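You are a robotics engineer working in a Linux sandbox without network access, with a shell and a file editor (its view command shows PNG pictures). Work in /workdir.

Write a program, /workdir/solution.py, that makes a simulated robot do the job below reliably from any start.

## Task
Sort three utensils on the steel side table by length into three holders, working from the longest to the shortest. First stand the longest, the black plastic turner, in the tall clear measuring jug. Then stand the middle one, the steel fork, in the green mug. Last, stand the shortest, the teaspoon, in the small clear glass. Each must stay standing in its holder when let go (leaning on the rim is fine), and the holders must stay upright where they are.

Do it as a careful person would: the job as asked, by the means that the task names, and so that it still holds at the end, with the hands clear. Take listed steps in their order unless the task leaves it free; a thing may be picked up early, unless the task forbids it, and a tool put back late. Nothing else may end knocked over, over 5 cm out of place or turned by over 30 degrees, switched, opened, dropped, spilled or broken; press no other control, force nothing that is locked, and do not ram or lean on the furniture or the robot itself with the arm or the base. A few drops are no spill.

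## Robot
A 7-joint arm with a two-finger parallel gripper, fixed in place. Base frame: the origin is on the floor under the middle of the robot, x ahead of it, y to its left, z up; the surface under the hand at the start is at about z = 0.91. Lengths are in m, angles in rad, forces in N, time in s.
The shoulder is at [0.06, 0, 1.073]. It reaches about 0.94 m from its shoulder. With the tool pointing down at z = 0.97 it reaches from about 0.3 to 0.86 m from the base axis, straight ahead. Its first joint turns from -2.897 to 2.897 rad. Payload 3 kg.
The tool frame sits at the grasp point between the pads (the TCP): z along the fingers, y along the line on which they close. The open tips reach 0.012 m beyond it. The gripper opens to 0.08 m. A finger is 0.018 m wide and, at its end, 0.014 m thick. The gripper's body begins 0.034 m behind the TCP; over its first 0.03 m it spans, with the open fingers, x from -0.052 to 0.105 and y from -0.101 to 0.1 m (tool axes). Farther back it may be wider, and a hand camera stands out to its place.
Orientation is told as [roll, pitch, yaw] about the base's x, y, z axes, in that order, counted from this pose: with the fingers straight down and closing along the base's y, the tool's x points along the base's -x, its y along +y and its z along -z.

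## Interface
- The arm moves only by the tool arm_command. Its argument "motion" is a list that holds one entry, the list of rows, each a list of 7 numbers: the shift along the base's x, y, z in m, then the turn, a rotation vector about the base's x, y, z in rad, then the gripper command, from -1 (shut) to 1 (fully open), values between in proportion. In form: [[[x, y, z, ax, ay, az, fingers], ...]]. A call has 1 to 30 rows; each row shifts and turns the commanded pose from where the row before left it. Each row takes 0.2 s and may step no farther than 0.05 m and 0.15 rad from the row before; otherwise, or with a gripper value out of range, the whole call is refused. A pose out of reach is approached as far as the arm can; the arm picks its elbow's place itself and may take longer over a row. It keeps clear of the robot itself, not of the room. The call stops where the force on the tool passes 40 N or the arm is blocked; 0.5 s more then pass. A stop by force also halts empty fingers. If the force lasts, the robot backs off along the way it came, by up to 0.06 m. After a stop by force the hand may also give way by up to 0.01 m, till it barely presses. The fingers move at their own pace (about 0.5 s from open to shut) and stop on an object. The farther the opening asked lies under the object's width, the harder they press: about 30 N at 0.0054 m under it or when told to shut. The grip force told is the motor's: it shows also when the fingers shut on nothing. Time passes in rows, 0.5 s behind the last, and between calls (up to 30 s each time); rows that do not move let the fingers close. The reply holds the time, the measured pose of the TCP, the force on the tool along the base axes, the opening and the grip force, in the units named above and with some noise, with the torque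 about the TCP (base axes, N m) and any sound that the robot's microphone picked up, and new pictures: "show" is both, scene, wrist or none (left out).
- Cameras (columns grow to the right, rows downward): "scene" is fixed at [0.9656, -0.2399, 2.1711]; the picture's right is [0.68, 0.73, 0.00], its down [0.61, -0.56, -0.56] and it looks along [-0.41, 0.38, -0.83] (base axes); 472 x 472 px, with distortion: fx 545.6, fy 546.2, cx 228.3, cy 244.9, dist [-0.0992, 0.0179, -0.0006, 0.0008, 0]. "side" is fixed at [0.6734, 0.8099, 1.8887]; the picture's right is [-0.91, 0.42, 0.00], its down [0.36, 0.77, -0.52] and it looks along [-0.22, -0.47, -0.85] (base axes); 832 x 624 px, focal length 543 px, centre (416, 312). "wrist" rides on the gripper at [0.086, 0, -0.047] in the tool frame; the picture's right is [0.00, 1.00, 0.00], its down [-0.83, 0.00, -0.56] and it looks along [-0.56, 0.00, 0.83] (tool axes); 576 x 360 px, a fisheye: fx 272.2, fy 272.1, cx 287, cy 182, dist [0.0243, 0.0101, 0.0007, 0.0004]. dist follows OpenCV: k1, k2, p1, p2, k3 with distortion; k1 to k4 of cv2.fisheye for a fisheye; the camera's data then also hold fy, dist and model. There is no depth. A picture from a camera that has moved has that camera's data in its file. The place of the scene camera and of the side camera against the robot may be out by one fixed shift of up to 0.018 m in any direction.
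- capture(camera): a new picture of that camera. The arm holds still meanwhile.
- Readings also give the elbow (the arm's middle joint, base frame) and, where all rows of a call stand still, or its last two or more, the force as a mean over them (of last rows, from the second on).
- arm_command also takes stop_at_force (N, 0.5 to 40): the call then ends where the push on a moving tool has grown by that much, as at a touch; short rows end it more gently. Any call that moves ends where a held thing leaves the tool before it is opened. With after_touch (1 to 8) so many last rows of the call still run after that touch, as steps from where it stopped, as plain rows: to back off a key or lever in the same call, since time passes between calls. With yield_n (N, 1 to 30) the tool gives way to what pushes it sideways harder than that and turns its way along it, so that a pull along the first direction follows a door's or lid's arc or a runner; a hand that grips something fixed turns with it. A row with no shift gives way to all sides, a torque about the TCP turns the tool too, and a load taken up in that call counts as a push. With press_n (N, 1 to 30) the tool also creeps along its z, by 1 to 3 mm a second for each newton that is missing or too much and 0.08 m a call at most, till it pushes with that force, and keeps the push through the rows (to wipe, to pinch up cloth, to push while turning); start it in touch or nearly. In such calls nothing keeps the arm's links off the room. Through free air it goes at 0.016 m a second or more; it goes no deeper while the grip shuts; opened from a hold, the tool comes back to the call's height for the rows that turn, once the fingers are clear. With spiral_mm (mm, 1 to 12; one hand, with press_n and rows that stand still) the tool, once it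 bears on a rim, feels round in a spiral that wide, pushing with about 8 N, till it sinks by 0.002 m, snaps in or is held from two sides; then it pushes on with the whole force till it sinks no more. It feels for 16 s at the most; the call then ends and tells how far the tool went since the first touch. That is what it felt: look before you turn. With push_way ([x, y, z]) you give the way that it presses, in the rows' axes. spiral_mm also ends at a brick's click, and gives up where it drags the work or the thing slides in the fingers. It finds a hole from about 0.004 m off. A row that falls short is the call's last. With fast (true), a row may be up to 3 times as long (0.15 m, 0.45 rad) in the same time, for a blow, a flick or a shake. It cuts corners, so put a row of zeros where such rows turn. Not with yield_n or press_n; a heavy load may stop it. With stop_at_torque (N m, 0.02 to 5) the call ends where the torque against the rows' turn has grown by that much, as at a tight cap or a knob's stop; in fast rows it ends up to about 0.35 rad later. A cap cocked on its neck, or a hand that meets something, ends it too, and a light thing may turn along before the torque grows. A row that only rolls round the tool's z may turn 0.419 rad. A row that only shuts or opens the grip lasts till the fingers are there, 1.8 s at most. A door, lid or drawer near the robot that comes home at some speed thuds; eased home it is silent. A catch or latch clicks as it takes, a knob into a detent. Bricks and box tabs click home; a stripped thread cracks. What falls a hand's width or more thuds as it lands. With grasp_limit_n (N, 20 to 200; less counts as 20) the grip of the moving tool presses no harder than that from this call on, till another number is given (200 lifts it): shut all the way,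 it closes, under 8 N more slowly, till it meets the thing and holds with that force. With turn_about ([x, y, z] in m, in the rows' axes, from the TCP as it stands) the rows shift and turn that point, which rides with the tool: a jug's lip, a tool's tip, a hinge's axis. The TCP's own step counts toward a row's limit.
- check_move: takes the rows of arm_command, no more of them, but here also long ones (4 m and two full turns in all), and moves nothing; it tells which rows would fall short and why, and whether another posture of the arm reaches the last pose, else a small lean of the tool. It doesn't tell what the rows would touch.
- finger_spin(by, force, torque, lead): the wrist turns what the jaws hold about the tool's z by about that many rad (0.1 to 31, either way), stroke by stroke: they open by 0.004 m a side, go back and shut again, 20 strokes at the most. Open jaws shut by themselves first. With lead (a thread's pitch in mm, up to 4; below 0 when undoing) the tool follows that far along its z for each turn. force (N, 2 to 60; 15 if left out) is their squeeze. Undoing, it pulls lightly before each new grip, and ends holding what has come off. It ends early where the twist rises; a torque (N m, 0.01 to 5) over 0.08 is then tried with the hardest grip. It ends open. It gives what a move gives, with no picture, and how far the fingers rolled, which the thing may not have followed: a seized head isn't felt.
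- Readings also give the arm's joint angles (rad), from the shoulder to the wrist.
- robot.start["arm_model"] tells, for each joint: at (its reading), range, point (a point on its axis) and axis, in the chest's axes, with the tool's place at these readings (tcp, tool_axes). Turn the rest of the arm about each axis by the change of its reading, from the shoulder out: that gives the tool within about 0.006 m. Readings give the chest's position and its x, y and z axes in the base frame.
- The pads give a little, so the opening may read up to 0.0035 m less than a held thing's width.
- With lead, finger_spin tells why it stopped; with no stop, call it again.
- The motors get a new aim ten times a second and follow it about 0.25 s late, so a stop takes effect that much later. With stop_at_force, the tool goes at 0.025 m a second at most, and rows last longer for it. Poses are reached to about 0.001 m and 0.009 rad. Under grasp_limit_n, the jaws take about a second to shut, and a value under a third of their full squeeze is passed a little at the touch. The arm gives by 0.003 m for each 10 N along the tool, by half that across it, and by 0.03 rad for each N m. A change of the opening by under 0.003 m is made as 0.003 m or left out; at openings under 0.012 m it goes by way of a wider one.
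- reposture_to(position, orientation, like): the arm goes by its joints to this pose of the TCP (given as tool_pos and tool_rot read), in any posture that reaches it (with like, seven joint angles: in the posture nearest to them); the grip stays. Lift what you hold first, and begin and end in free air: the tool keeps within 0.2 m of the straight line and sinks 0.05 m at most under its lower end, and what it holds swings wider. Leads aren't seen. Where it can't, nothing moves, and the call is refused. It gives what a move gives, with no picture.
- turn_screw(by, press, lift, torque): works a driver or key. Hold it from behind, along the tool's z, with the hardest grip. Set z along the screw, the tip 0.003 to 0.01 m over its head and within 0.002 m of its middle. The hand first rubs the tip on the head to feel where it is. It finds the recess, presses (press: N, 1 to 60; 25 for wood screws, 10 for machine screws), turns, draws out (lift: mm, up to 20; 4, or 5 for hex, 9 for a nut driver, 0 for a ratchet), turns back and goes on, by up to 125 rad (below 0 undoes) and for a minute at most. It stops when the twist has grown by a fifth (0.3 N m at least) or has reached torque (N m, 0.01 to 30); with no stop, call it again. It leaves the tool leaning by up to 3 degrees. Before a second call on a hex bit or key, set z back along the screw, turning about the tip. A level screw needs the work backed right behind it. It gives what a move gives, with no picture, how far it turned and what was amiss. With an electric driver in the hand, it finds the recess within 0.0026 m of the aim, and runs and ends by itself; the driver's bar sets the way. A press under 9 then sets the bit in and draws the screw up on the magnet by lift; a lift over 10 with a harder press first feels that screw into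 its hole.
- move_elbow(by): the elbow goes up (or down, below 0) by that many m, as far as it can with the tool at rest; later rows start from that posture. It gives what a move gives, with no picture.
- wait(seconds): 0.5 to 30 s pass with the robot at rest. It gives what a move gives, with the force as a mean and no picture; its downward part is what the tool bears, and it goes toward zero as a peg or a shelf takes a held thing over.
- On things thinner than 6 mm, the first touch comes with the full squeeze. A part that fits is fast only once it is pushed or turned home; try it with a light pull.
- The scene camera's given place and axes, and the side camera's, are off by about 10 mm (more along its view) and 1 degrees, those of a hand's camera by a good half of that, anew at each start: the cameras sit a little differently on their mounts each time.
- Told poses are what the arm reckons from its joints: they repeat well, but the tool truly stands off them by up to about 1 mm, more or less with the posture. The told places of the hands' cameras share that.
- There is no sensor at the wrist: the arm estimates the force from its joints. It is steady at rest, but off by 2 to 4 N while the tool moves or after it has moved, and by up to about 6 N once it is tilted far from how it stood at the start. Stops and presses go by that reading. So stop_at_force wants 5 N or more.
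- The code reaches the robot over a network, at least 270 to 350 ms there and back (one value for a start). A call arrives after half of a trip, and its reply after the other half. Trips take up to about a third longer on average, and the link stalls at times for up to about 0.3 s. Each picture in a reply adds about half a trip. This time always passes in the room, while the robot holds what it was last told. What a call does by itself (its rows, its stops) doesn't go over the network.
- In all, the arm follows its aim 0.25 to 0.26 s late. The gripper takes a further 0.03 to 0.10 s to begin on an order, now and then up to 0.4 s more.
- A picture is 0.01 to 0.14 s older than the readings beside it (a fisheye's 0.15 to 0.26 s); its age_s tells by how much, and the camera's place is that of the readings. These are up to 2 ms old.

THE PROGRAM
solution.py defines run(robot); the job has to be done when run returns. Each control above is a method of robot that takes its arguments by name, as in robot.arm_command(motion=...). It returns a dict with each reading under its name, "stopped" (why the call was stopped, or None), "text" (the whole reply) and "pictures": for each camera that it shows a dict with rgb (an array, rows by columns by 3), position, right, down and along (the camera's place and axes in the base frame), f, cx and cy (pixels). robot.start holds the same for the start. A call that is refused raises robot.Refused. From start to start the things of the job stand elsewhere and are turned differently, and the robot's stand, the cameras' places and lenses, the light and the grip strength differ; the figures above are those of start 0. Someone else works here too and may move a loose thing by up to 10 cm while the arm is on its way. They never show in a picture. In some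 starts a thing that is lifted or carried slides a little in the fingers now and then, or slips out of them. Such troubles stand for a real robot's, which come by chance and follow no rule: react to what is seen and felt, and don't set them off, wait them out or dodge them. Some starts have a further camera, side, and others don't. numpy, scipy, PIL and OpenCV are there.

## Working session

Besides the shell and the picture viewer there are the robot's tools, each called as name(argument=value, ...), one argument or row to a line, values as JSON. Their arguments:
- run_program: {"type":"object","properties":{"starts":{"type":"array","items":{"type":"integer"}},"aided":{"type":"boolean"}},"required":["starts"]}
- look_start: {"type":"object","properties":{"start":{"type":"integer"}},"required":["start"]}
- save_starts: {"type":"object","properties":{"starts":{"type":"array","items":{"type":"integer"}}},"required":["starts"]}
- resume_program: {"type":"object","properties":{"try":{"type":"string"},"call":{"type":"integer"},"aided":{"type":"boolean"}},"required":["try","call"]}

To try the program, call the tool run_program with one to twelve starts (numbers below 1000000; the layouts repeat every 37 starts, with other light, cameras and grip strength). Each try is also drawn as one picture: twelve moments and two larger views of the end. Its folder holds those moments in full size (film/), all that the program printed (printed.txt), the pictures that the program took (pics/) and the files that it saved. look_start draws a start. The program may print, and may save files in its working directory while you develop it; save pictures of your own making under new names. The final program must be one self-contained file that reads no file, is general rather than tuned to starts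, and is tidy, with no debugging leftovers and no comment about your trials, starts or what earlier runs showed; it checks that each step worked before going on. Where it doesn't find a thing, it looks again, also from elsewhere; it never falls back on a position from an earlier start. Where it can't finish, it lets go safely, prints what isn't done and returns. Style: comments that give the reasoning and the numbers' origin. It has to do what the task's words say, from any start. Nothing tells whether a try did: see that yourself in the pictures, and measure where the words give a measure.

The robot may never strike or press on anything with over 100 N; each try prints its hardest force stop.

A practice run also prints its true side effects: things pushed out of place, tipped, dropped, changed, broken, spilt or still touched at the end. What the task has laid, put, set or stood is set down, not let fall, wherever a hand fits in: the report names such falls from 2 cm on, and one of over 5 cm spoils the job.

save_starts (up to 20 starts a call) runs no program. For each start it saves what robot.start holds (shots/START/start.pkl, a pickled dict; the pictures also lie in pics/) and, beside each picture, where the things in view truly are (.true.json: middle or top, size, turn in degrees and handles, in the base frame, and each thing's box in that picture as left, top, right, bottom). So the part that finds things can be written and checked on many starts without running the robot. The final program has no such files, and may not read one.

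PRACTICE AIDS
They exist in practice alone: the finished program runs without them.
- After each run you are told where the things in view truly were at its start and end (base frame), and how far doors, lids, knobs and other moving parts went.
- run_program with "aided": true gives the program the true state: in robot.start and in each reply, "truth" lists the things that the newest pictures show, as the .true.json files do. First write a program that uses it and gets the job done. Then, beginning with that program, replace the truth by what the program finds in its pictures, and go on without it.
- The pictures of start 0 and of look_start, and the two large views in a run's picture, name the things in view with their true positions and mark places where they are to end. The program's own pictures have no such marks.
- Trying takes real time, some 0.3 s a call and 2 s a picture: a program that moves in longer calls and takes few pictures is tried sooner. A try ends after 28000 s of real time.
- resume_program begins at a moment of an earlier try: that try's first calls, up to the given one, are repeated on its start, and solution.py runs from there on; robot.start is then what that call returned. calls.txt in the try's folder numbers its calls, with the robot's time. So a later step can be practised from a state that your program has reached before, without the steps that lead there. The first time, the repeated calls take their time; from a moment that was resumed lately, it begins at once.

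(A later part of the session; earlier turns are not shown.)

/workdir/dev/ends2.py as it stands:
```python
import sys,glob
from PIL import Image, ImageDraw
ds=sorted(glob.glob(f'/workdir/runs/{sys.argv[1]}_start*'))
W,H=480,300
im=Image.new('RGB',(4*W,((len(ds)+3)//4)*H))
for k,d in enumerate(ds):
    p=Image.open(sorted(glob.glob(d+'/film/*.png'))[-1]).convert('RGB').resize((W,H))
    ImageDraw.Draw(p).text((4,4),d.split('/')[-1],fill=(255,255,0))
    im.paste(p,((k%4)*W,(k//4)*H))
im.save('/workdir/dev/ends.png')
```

View /workdir/dev/ends.png

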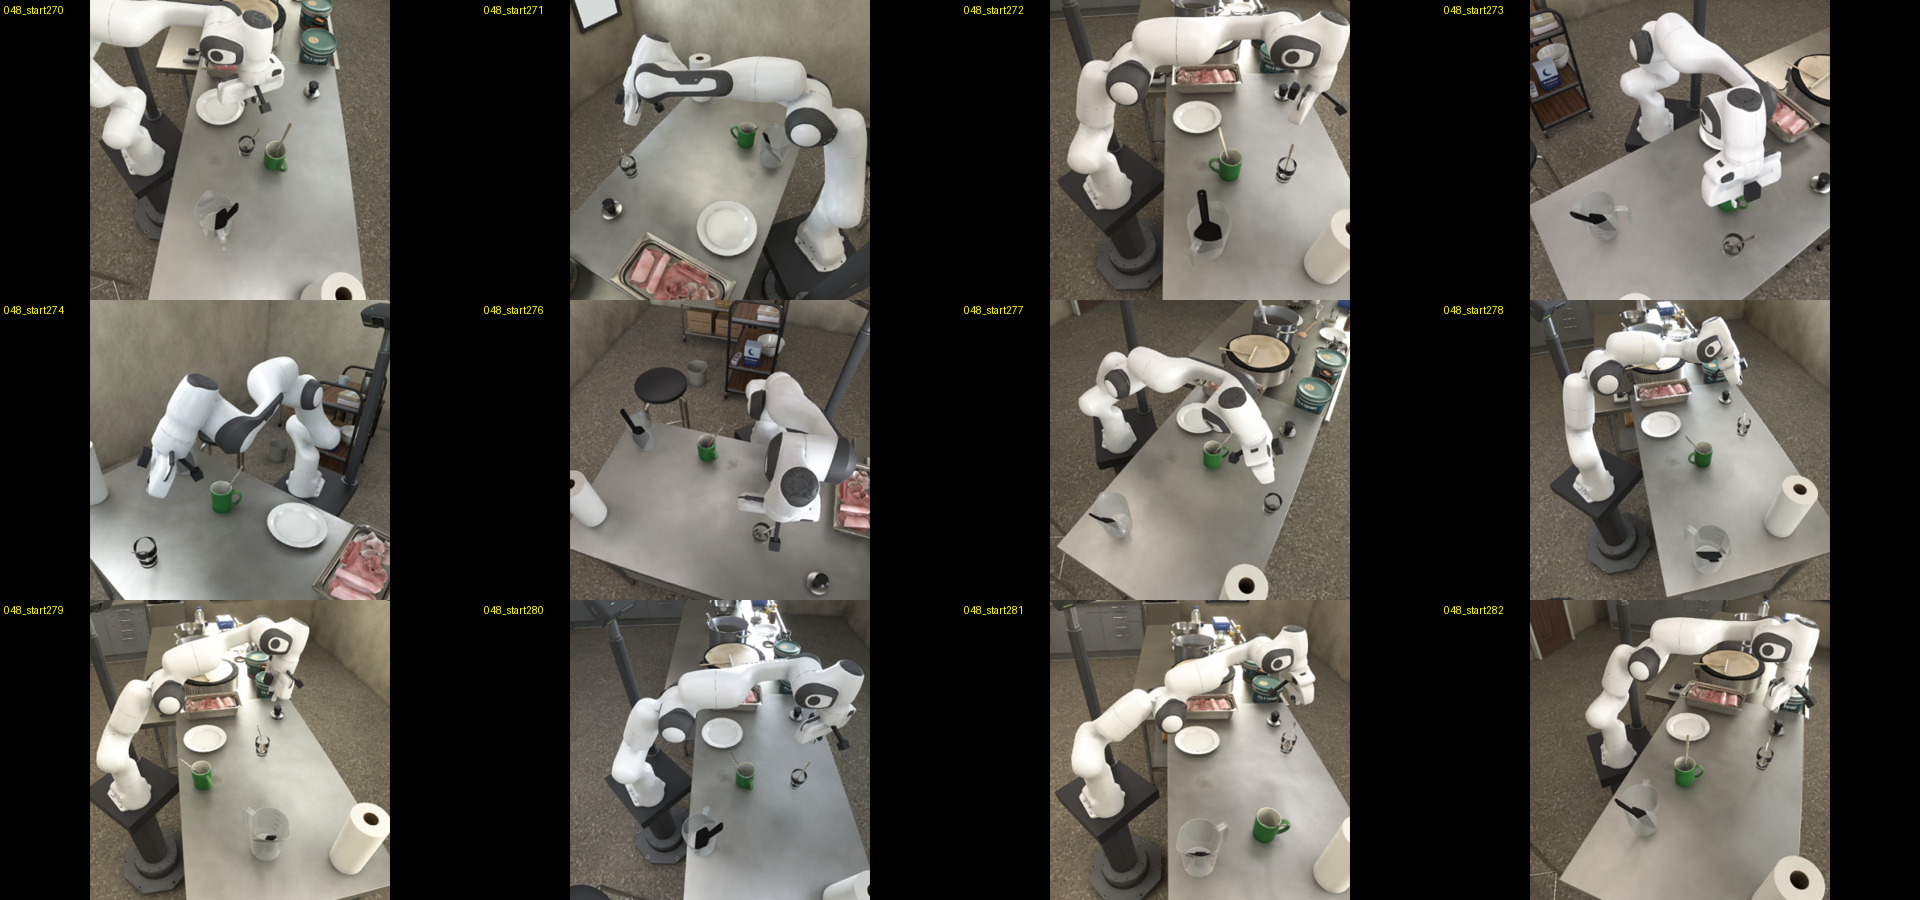

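run_program(
  starts=[283,284,285,286,287,288,289,290,291,292,294,295],
)

```text
start 283: the program ran to its end; ended at 377 s after 188 calls; force stops 0; side effects: none; picture: runs/049_start283/film.png
truly, at the start (base frame, m): black turner middle [0.186, 0.429, 0.932], turned -85.0 degrees; measuring jug middle [0.502, 0.164, 0.982], turned -139.0 degrees; fork middle [0.696, 0.284, 0.921], turned -59.0 degrees; tea mug middle [0.449, 0.344, 0.957], turned -26.0 degrees; teaspoon middle [0.564, 0.499, 0.917], turned 178.0 degrees; small glass middle [0.238, 0.653, 0.95], turned -83.0 degrees; white dish middle [0.172, 0.478, 0.921], turned 135.0 degrees
truly, at the end (base frame, m): black turner middle [0.537, 0.167, 1.009], turned -15.0 degrees; measuring jug middle [0.503, 0.163, 0.982], turned -139.0 degrees; fork middle [0.409, 0.341, 0.998], turned 27.0 degrees; tea mug middle [0.449, 0.344, 0.957], turned -26.0 degrees; teaspoon middle [0.22, 0.654, 0.975], turned 1.0 degrees; small glass middle [0.238, 0.653, 0.95], turned -83.0 degrees; ham slice middle [0.079, 0.73, 0.958], its own corners [[0.12, 0.707, 0.952], [0.046, 0.764, 0.95], [0.043, 0.759, 0.953], [0.128, 0.703, 0.955]], 28% lying open; ham slice middle [0.114, 0.776, 0.956], its own corners [[0.149, 0.761, 0.956], [0.084, 0.808, 0.954], [0.067, 0.784, 0.958], [0.126, 0.736, 0.953]], 30% lying open; ham slice middle [0.107, 0.761, 0.95], its own corners [[0.164, 0.757, 0.95], [0.1, 0.819, 0.95], [0.047, 0.785, 0.95], [0.116, 0.704, 0.95]], 100% lying open; cured ham slice middle [0.052, 0.638, 0.953], its own corners [[0.07, 0.678, 0.953], [0.01, 0.621, 0.951], [0.033, 0.594, 0.957], [0.095, 0.654, 0.955]], 64% lying open; ham slice middle [0.037, 0.698, 0.95], its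 own corners [[0.097, 0.681, 0.95], [0.031, 0.755, 0.95], [-0.02, 0.719, 0.95], [0.042, 0.639, 0.95]], 100% lying open; drain shelf middle [0.037, 0.697, 0.931], turned 133.0 degrees; ham slice middle [0.009, 0.683, 0.961], its own corners [[0.026, 0.686, 0.976], [0.002, 0.709, 0.964], [-0.014, 0.664, 0.966], [0.021, 0.667, 0.969]], 46% lying open; ham slice middle [0.012, 0.704, 0.959], its own corners [[0.025, 0.691, 0.981], [0.003, 0.708, 0.974], [-0.017, 0.692, 0.954], [0.032, 0.68, 0.957]], 35% lying open; white dish middle [0.172, 0.478, 0.921], turned 135.0 degrees; ham pan middle [0.037, 0.697, 0.943], turned 133.0 degrees
Trouble: the utensil slipped out of the fingers.
The turner stands in the measuring jug.
The fork stands in the green mug.
The teaspoon stands in the small glass.

start 284: the program ran to its end; ended at 360 s after 179 calls; force stops 0; side effects: none; picture: runs/049_start284/film.png
truly, at the start (base frame, m): black turner middle [0.186, 0.358, 0.932], turned -85.0 degrees; measuring jug middle [0.866, 0.134, 0.982], turned 3.0 degrees; fork middle [0.518, 0.548, 0.921], turned -116.0 degrees; tea mug middle [0.481, 0.266, 0.957], turned -149.0 degrees; teaspoon middle [0.682, 0.459, 0.917], turned -117.0 degrees; small glass middle [0.39, 0.415, 0.95], turned 146.0 degrees
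truly, at the end (base frame, m): black turner middle [0.871, 0.12, 1.009], turned -32.0 degrees; measuring jug middle [0.866, 0.134, 0.982], turned 3.0 degrees; fork middle [0.471, 0.281, 0.998], turned -16.0 degrees; tea mug middle [0.481, 0.266, 0.957], turned -149.0 degrees; teaspoon middle [0.377, 0.402, 0.975], turned 45.0 degrees; small glass middle [0.39, 0.415, 0.95], turned 146.0 degrees; white dish middle [0.172, 0.407, 0.921], turned 135.0 degrees
The turner stands in the measuring jug.
The fork stands in the green mug.
The teaspoon stands in the small glass.

start 285: the program ran to its end; ended at 350 s after 172 calls; force stops 0; side effects: none; picture: runs/049_start285/film.png
truly, at the start (base frame, m): black turner middle [0.186, 0.358, 0.932], turned -85.0 degrees; measuring jug middle [0.567, 0.131, 0.982], turned 15.0 degrees; fork middle [0.725, 0.402, 0.921], turned -23.0 degrees; tea mug middle [0.466, 0.347, 0.957], turned 45.0 degrees; teaspoon middle [0.26, 0.61, 0.917], turned -138.0 degrees; small glass middle [0.567, 0.495, 0.95], turned -90.0 degrees; white dish middle [0.172, 0.407, 0.921], turned 135.0 degrees; cured ham slice middle [0.052, 0.567, 0.953], its own corners [[0.07, 0.608, 0.953], [0.01, 0.55, 0.951], [0.033, 0.523, 0.957], [0.095, 0.583, 0.955]], 64% lying open; ham slice middle [0.079, 0.659, 0.958], its own corners [[0.12, 0.637, 0.952], [0.046, 0.693, 0.95], [0.043, 0.688, 0.953], [0.128, 0.633, 0.955]], 28% lying open; ham slice middle [0.009, 0.612, 0.961], its own corners [[0.026, 0.615, 0.976], [0.002, 0.639, 0.964], [-0.014, 0.594, 0.966], [0.021, 0.596, 0.969]], 46% lying open; cured ham slice middle [-0.027, 0.53, 0.958], its own corners [[-0.002, 0.533, 0.951], [-0.035, 0.554, 0.951],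 [-0.042, 0.536, 0.973], [-0.018, 0.523, 0.972]], 38% lying open; ham slice middle [0.037, 0.627, 0.95], its own corners [[0.097, 0.61, 0.95], [0.031, 0.684, 0.95], [-0.02, 0.649, 0.95], [0.042, 0.568, 0.95]], 100% lying open; cured ham slice middle [-0.032, 0.558, 0.96], its own corners [[0.0, 0.546, 0.966], [-0.044, 0.582, 0.968], [-0.064, 0.546, 0.958], [-0.037, 0.537, 0.975]], 54% lying open; cured ham slice middle [-0.013, 0.591, 0.956], its own corners [[0.023, 0.577, 0.954], [-0.015, 0.612, 0.966], [-0.046, 0.592, 0.953], [-0.015, 0.582, 0.968]], 37% lying open; drain shelf middle [0.037, 0.626, 0.931], turned 133.0 degrees; ham slice middle [0.012, 0.633, 0.959], its own corners [[0.025, 0.621, 0.981], [0.003, 0.637, 0.974], [-0.017, 0.621, 0.954], [0.032, 0.609, 0.957]], 35% lying open
truly, at the end (base frame, m): black turner middle [0.559, 0.151, 1.009], turned 75.0 degrees; measuring jug middle [0.567, 0.132, 0.982], turned 15.0 degrees; fork middle [0.427, 0.334, 0.998], turned 1.0 degrees; tea mug middle [0.466, 0.347, 0.957], turned 45.0 degrees; teaspoon middle [0.553, 0.507, 0.975], turned -39.0 degrees; small glass middle [0.567, 0.495, 0.95], turned -90.0 degrees; kitchen roll middle [0.88, 0.251, 1.025], turned 135.0 degrees; greasing pad middle [0.368, 0.792, 0.942], turned 135.0 degrees
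The turner stands in the measuring jug.
The fork stands in the green mug.
The teaspoon stands in the small glass.

start 286: the program ran to its end; ended at 399 s after 210 calls; force stops 0; side effects: none; picture: runs/049_start286/film.png
truly, at the start (base frame, m): black turner middle [0.151, 0.394, 0.932], turned -85.0 degrees; measuring jug middle [0.631, 0.041, 0.982], turned -132.0 degrees; fork middle [0.728, 0.488, 0.921], turned 56.0 degrees; tea mug middle [0.485, 0.165, 0.957], turned 178.0 degrees; teaspoon middle [0.573, 0.693, 0.917], turned 39.0 degrees; small glass middle [0.554, 0.563, 0.95], turned -64.0 degrees
truly, at the end (base frame, m): black turner middle [0.657, 0.035, 1.009], turned -46.0 degrees; measuring jug middle [0.631, 0.041, 0.982], turned -132.0 degrees; fork middle [0.516, 0.188, 0.998], turned -121.0 degrees; tea mug middle [0.485, 0.166, 0.957], turned 178.0 degrees; teaspoon middle [0.637, 0.562, 0.976], turned -92.0 degrees; small glass middle [0.637, 0.544, 0.95], turned -63.0 degrees; kitchen roll middle [0.859, 0.272, 1.025], turned 135.0 degrees
Trouble: the small glass is not where it was.
The turner stands in the measuring jug.
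The fork stands in the green mug.
The teaspoon stands in the small glass.

start 287: the program ran to its end; ended at 296 s after 146 calls; force stops 0; side effects: none; picture: runs/049_start287/film.png
truly, at the start (base frame, m): black turner middle [0.222, 0.394, 0.932], turned -85.0 degrees; measuring jug middle [0.598, 0.03, 0.982], turned 159.0 degrees; fork middle [0.73, 0.326, 0.921], turned 156.0 degrees; tea mug middle [0.602, 0.45, 0.957], turned -16.0 degrees; teaspoon middle [0.404, 0.614, 0.917], turned -12.0 degrees; small glass middle [0.428, 0.415, 0.95], turned 87.0 degrees; white dish middle [0.207, 0.443, 0.921], turned 135.0 degrees
truly, at the end (base frame, m): black turner middle [0.629, 0.043, 1.009], turned 45.0 degrees; measuring jug middle [0.599, 0.031, 0.982], turned 159.0 degrees; fork middle [0.571, 0.477, 0.998], turned -58.0 degrees; tea mug middle [0.602, 0.45, 0.957], turned -16.0 degrees; teaspoon middle [0.411, 0.421, 0.975], turned -18.0 degrees; small glass middle [0.428, 0.415, 0.95], turned 87.0 degrees; white dish middle [0.207, 0.443, 0.921], turned 135.0 degrees
The turner stands in the measuring jug.
The fork stands in the green mug.
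The teaspoon stands in the small glass.

start 288: the program ran to its end; ended at 362 s after 180 calls; force stops 0; side effects: none; picture: runs/049_start288/film.png
truly, at the start (base frame, m): black turner middle [0.222, 0.323, 0.932], turned -85.0 degrees; measuring jug middle [0.705, 0.079, 0.982], turned 109.0 degrees; fork middle [0.699, 0.361, 0.921], turned -176.0 degrees; tea mug middle [0.415, 0.143, 0.957], turned -73.0 degrees; teaspoon middle [0.581, 0.584, 0.917], turned 77.0 degrees; small glass middle [0.319, 0.528, 0.95], turned 102.0 degrees
truly, at the end (base frame, m): black turner middle [0.733, 0.055, 1.009], turned -22.0 degrees; measuring jug middle [0.706, 0.078, 0.982], turned 109.0 degrees; fork middle [0.383, 0.16, 0.998], turned 0.0 degrees; tea mug middle [0.415, 0.143, 0.957], turned -73.0 degrees; teaspoon middle [0.314, 0.545, 0.976], turned -75.0 degrees; small glass middle [0.319, 0.528, 0.95], turned 102.0 degrees; ham slice middle [0.149, 0.67, 0.956], its own corners [[0.185, 0.655, 0.956], [0.119, 0.702, 0.954], [0.102, 0.678, 0.958], [0.161, 0.63, 0.953]], 30% lying open; white dish middle [0.207, 0.372, 0.921], turned 135.0 degrees; ham slice middle [0.142, 0.655, 0.95], its own corners [[0.199, 0.651, 0.95], [0.136, 0.713, 0.95], [0.082, 0.678, 0.95], [0.152, 0.597, 0.95]], 100% lying open; ham slice middle [0.114, 0.623, 0.958], its own corners [[0.155, 0.601, 0.952], [0.082, 0.658, 0.95], [0.078, 0.653, 0.953], [0.163, 0.597, 0.955]], 28% lying open; cured ham slice middle [0.087, 0.532, 0.953], its own corners [[0.105, 0.572, 0.953], [0.046, 0.515, 0.951], [0.068, 0.488, 0.957], [0.13, 0.548, 0.955]], 64% lying open; greasing pad middle [0.403, 0.757, 0.942], turned 135.0 degrees; ham slice middle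 [0.072, 0.592, 0.95], its own corners [[0.132, 0.574, 0.95], [0.066, 0.649, 0.95], [0.015, 0.613, 0.95], [0.077, 0.533, 0.95]], 100% lying open; drain shelf middle [0.073, 0.591, 0.931], turned 133.0 degrees; ham slice middle [0.044, 0.577, 0.961], its own corners [[0.061, 0.58, 0.976], [0.037, 0.603, 0.964], [0.021, 0.558, 0.966], [0.056, 0.561, 0.969]], 46% lying open; ham pan middle [0.073, 0.591, 0.943], turned 133.0 degrees
Trouble: the teaspoon is not where it was.
The turner stands in the measuring jug.
The fork stands in the green mug.
The teaspoon stands in the small glass.

start 289: the program ran to its end; ended at 554 s after 289 calls; force stops 0; side effects: none; picture: runs/049_start289/film.png
truly, at the start (base frame, m): black turner middle [0.222, 0.394, 0.932], turned -85.0 degrees; measuring jug middle [0.612, -0.059, 0.982], turned 110.0 degrees; fork middle [0.759, 0.342, 0.921], turned 114.0 degrees; tea mug middle [0.717, 0.146, 0.957], turned -170.0 degrees; teaspoon middle [0.734, 0.526, 0.917], turned 115.0 degrees; small glass middle [0.497, 0.487, 0.95], turned -122.0 degrees; white dish middle [0.207, 0.443, 0.921], turned 135.0 degrees; cured ham slice middle [0.087, 0.603, 0.953], its own corners [[0.105, 0.643, 0.953], [0.046, 0.586, 0.951], [0.068, 0.559, 0.957], [0.13, 0.618, 0.955]], 64% lying open
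truly, at the end (base frame, m): black turner middle [0.636, -0.088, 1.009], turned -39.0 degrees; measuring jug middle [0.613, -0.059, 0.982], turned 110.0 degrees; fork middle [0.752, 0.129, 0.998], turned 130.0 degrees; tea mug middle [0.717, 0.146, 0.957], turned -170.0 degrees; teaspoon middle [0.48, 0.494, 0.976], turned -25.0 degrees; small glass middle [0.497, 0.487, 0.95], turned -122.0 degrees; white dish middle [0.207, 0.443, 0.921], turned 135.0 degrees
Trouble: the fork is not where it was.
Trouble: the fingers shut beside the fork.
Trouble: the fingers shut beside the fork.
Trouble: the fingers shut beside the fork.
Trouble: the fingers shut beside the teaspoon.
Trouble: the fingers shut beside the teaspoon.
The turner stands in the measuring jug.
The fork stands in the green mug.
The teaspoon stands in the small glass.

start 290: the program ran to its end; ended at 360 s after 173 calls; force stops 0; side effects: none; picture: runs/049_start290/film.png
truly, at the start (base frame, m): black turner middle [0.222, 0.394, 0.932], turned -85.0 degrees; measuring jug middle [0.469, 0.207, 0.982], turned 176.0 degrees; fork middle [0.742, 0.477, 0.921], turned -34.0 degrees; tea mug middle [0.723, 0.302, 0.957], turned 139.0 degrees; teaspoon middle [0.588, 0.492, 0.917], turned -25.0 degrees; small glass middle [0.484, 0.695, 0.95], turned -28.0 degrees
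truly, at the end (base frame, m): black turner middle [0.499, 0.225, 1.009], turned 50.0 degrees; measuring jug middle [0.469, 0.207, 0.982], turned 176.0 degrees; fork middle [0.727, 0.316, 0.998], turned -76.0 degrees; tea mug middle [0.723, 0.302, 0.957], turned 139.0 degrees; teaspoon middle [0.486, 0.712, 0.976], turned -92.0 degrees; small glass middle [0.484, 0.695, 0.95], turned -28.0 degrees; greasing pad middle [0.403, 0.827, 0.942], turned 135.0 degrees; ham slice middle [0.149, 0.741, 0.956], its own corners [[0.185, 0.726, 0.956], [0.119, 0.773, 0.954], [0.102, 0.749, 0.958], [0.161, 0.701, 0.953]], 30% lying open; ham slice middle [0.142, 0.726, 0.95], its own corners [[0.199, 0.722, 0.95], [0.136, 0.783, 0.95], [0.082, 0.749, 0.95], [0.152, 0.668, 0.95]], 100% lying open; ham slice middle [0.114, 0.694, 0.958], its own corners [[0.155, 0.672, 0.952], [0.082, 0.729, 0.95], [0.078, 0.724, 0.953], [0.163, 0.668, 0.955]], 28% lying open; white dish middle [0.207, 0.443, 0.921], turned 135.0 degrees; cured ham slice middle [0.087, 0.603, 0.953], its own corners [[0.105, 0.643, 0.953], [0.046, 0.586, 0.951], [0.068, 0.559, 0.957], [0.13, 0.618, 0.955]], 64% lying open; ham slice middle [0.072, 0.662, 0.95], its own corners [[0.132, 0.645, 0.95], [0.066, 0.72, 0.95], [0.015, 0.684, 0.95], [0.077, 0.604, 0.95]], 100% lying open; drain shelf middle [0.073, 0.661, 0.931], turned 133.0 degrees
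truly, parts that move: pail handle turns from 0 (shut) to 190 (open) degrees: -0 at the start, -0 to -0 on the way, -0 at the end
Trouble: the utensil slipped out of the fingers.
The turner stands in the measuring jug.
The fork stands in the green mug.
The teaspoon stands in the small glass.

start 291: the program ran to its end; ended at 485 s after 242 calls; force stops 0; side effects: none; picture: runs/049_start291/film.png
truly, at the start (base frame, m): black turner middle [0.222, 0.323, 0.932], turned -85.0 degrees; measuring jug middle [0.79, -0.011, 0.982], turned 51.0 degrees; fork middle [0.843, 0.231, 0.921], turned 41.0 degrees; tea mug middle [0.565, 0.331, 0.957], turned 167.0 degrees; teaspoon middle [0.436, 0.637, 0.917], turned -160.0 degrees; small glass middle [0.451, 0.429, 0.95], turned 166.0 degrees
truly, at the end (base frame, m): black turner middle [0.797, -0.041, 1.009], turned -49.0 degrees; measuring jug middle [0.791, -0.012, 0.982], turned 51.0 degrees; fork middle [0.585, 0.354, 0.998], turned -101.0 degrees; tea mug middle [0.565, 0.331, 0.957], turned 167.0 degrees; teaspoon middle [0.445, 0.445, 0.976], turned -69.0 degrees; small glass middle [0.451, 0.429, 0.95], turned 166.0 degrees; white dish middle [0.207, 0.372, 0.921], turned 135.0 degrees; greasing pad middle [0.403, 0.757, 0.942], turned 135.0 degrees
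Trouble: the utensil slipped out of the fingers.
Trouble: the utensil has rolled in the fingers.
The turner stands in the measuring jug.
The fork stands in the green mug.
The teaspoon stands in the small glass.

start 292: the program ran to its end; ended at 465 s after 235 calls; force stops 0; side effects: none; picture: runs/049_start292/film.png
truly, at the start (base frame, m): black turner middle [0.151, 0.323, 0.932], turned -85.0 degrees; measuring jug middle [0.791, 0.031, 0.982], turned 101.0 degrees; fork middle [0.745, 0.323, 0.921], turned 63.0 degrees; tea mug middle [0.491, -0.038, 0.957], turned 38.0 degrees; teaspoon middle [0.599, 0.349, 0.917], turned -78.0 degrees; small glass middle [0.624, 0.499, 0.95], turned -33.0 degrees
truly, at the end (base frame, m): black turner middle [0.816, 0.006, 1.009], turned -26.0 degrees; measuring jug middle [0.792, 0.031, 0.982], turned 100.0 degrees; fork middle [0.493, -0.07, 0.998], turned 126.0 degrees; tea mug middle [0.491, -0.038, 0.957], turned 39.0 degrees; teaspoon middle [0.622, 0.517, 0.975], turned -80.0 degrees; small glass middle [0.624, 0.499, 0.95], turned -33.0 degrees
Trouble: the utensil slipped out of the fingers.
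Trouble: the utensil slipped out of the fingers.
Trouble: the turner is not where it was.
Trouble: the utensil slipped out of the fingers.
The turner stands in the measuring jug.
The fork stands in the green mug.
The teaspoon stands in the small glass.

start 294: the program ran to its end; ended at 366 s after 168 calls; force stops 0; side effects: none; picture: runs/049_start294/film.png
truly, at the start (base frame, m): black turner middle [0.186, 0.429, 0.932], turned -85.0 degrees; measuring jug middle [0.686, 0.132, 0.982], turned -49.0 degrees; fork middle [0.672, 0.441, 0.921], turned -85.0 degrees; tea mug middle [0.493, 0.079, 0.957], turned -152.0 degrees; teaspoon middle [0.37, 0.531, 0.917], turned 174.0 degrees; small glass middle [0.45, 0.689, 0.95], turned -84.0 degrees; white dish middle [0.172, 0.478, 0.921], turned 135.0 degrees; cured ham slice middle [-0.027, 0.601, 0.958], its own corners [[-0.002, 0.604, 0.951], [-0.035, 0.624, 0.951], [-0.042, 0.607, 0.973], [-0.018, 0.593, 0.972]], 38% lying open
truly, at the end (base frame, m): black turner middle [0.693, 0.16, 1.009], turned 45.0 degrees; measuring jug middle [0.686, 0.132, 0.982], turned -49.0 degrees; fork middle [0.498, 0.112, 0.998], turned -69.0 degrees; tea mug middle [0.493, 0.08, 0.957], turned -153.0 degrees; teaspoon middle [0.468, 0.696, 0.975], turned -157.0 degrees; small glass middle [0.451, 0.69, 0.95], turned -84.0 degrees; greasing pad middle [0.368, 0.863, 0.942], turned 135.0 degrees; white dish middle [0.172, 0.478, 0.921], turned 135.0 degrees; ham slice middle [0.114, 0.776, 0.956], its own corners [[0.149, 0.761, 0.956], [0.084, 0.808, 0.954], [0.067, 0.784, 0.958], [0.126, 0.736, 0.953]], 30% lying open
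truly, parts that move: pail handle turns from 0 (shut) to 190 (open) degrees: -0 at the start, -0 to -0 on the way, -0 at the end
The turner stands in the measuring jug.
The fork stands in the green mug.
The teaspoon stands in the small glass.

start 295: the program ran to its end; ended at 356 s after 167 calls; force stops 0; side effects: none; picture: runs/049_start295/film.png
truly, at the start (base frame, m): black turner middle [0.151, 0.394, 0.932], turned -85.0 degrees; measuring jug middle [0.584, -0.068, 0.982], turned -160.0 degrees; fork middle [0.652, 0.393, 0.921], turned 15.0 degrees; tea mug middle [0.411, 0.234, 0.957], turned -39.0 degrees; teaspoon middle [0.58, 0.546, 0.917], turned 83.0 degrees; small glass middle [0.381, 0.603, 0.95], turned 88.0 degrees
truly, at the end (base frame, m): black turner middle [0.61, -0.085, 1.01], turned -63.0 degrees; measuring jug middle [0.584, -0.069, 0.982], turned -160.0 degrees; fork middle [0.378, 0.226, 0.998], turned 47.0 degrees; tea mug middle [0.411, 0.234, 0.957], turned -39.0 degrees; teaspoon middle [0.399, 0.608, 0.975], turned -165.0 degrees; small glass middle [0.381, 0.603, 0.95], turned 88.0 degrees; greasing pad middle [0.332, 0.827, 0.942], turned 135.0 degrees; white dish middle [0.136, 0.443, 0.921], turned 135.0 degrees; ham slice middle [0.078, 0.741, 0.956], its own corners [[0.114, 0.726, 0.956], [0.048, 0.773, 0.954], [0.032, 0.749, 0.958], [0.09, 0.701, 0.953]], 30% lying open; ham slice middle [0.071, 0.726, 0.95], its own corners [[0.129, 0.722, 0.95], [0.065, 0.783, 0.95], [0.012, 0.749, 0.95], [0.081, 0.668, 0.95]], 100% lying open; ham slice middle [0.043, 0.694, 0.958], its own corners [[0.084, 0.672, 0.952], [0.011, 0.729, 0.95], [0.008, 0.724, 0.953], [0.093, 0.668, 0.955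]], 28% lying open; cured ham slice middle [0.016, 0.603, 0.953], its own corners [[0.035, 0.643, 0.953], [-0.025, 0.586, 0.951], [-0.002, 0.559, 0.957], [0.059, 0.618, 0.955]], 64% lying open
The turner stands in the measuring jug.
The fork stands in the green mug.
The teaspoon stands in the small glass.
```

```bash
cd /workdir/dev; python ends2.py 049; cd ..; cmp solution.py dev/final_048.py && echo final; cmp solution.py runs/049_start295/solution.py && echo same_as_run; cat runs/04[89]_start*/printed.txt | sort | uniq -c | sort -rn; grep -l slipped runs/04[89]_start*/printed.txt | wc -l; grep -n -i -E "open\(|pickle|truth|trial|start [0-9]|earlier run" solution.py
```

```text
final
same_as_run
     24 The turner stands in the measuring jug.
     24 The teaspoon stands in the small glass.
     24 The fork stands in the green mug.
     16 Trouble: the utensil slipped out of the fingers.
      3 Trouble: the utensil has rolled in the fingers.
      3 Trouble: the fingers shut beside the fork.
      2 Trouble: the turner is not where it was.
      2 Trouble: the teaspoon is not where it was.
      2 Trouble: the fingers shut beside the teaspoon.
      1 Trouble: the teaspoon has swung in the fingers.
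      1 Trouble: the small glass is not where it was.
      1 Trouble: the fork is not where it was.
8
```

View /workdir/dev/ends.png

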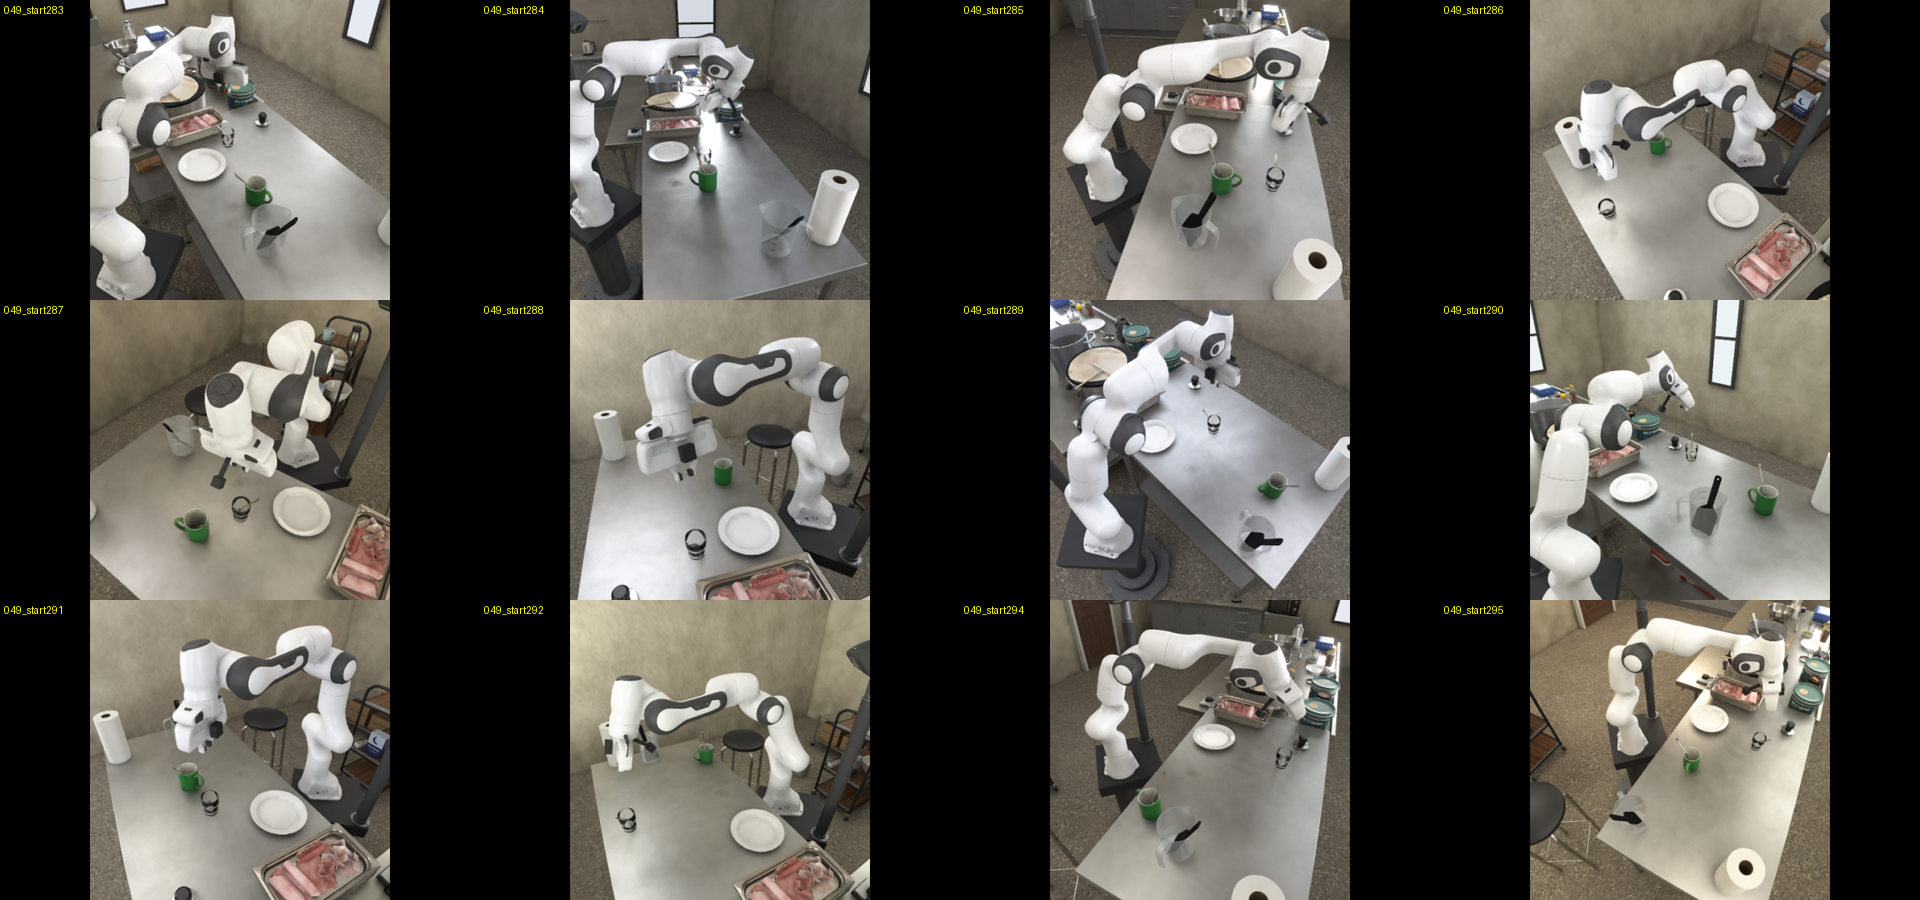

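View /workdir/runs/049_start289/film.png

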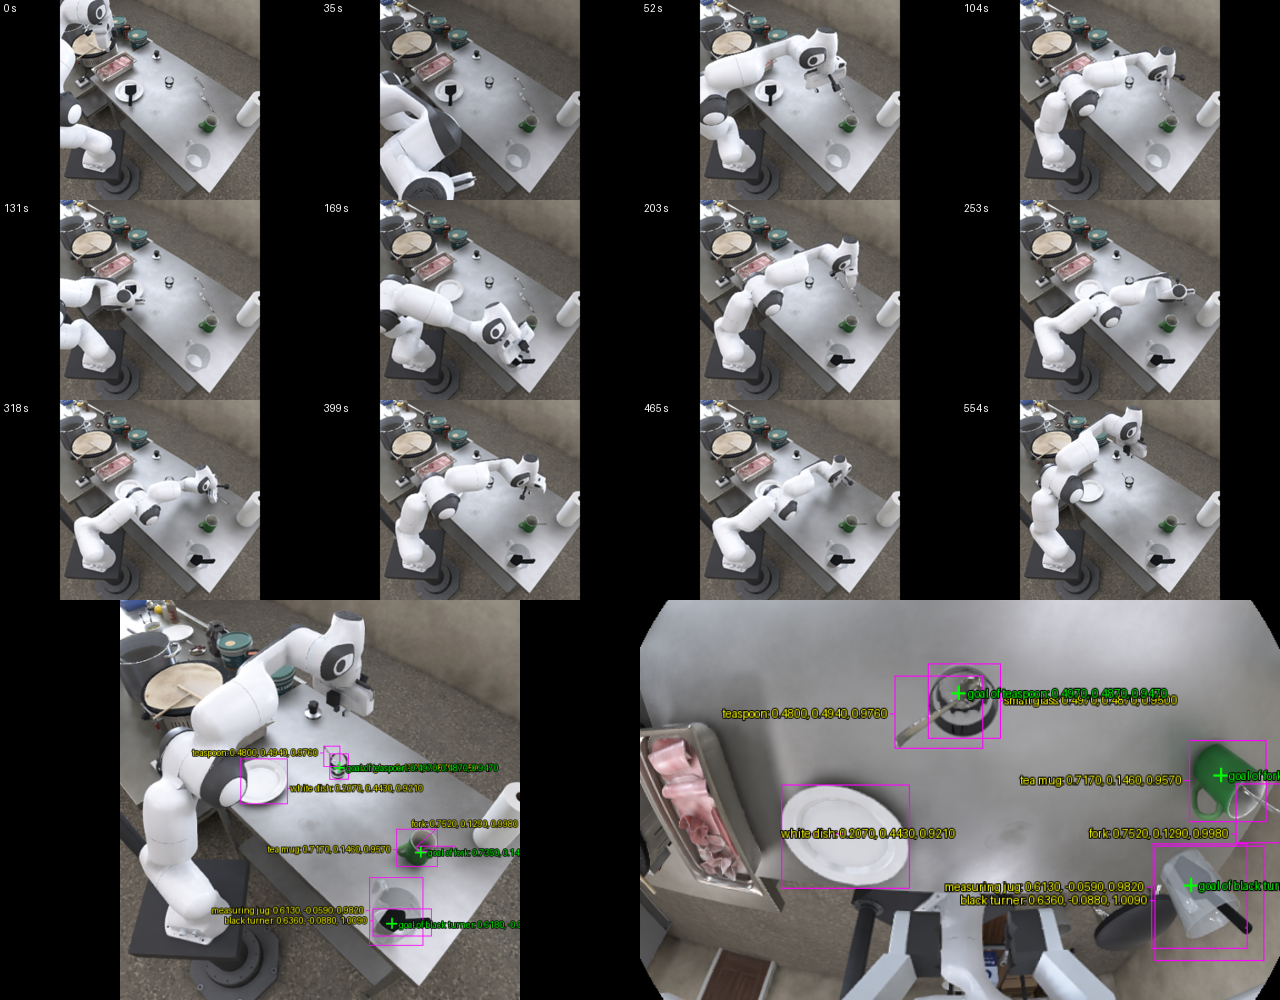

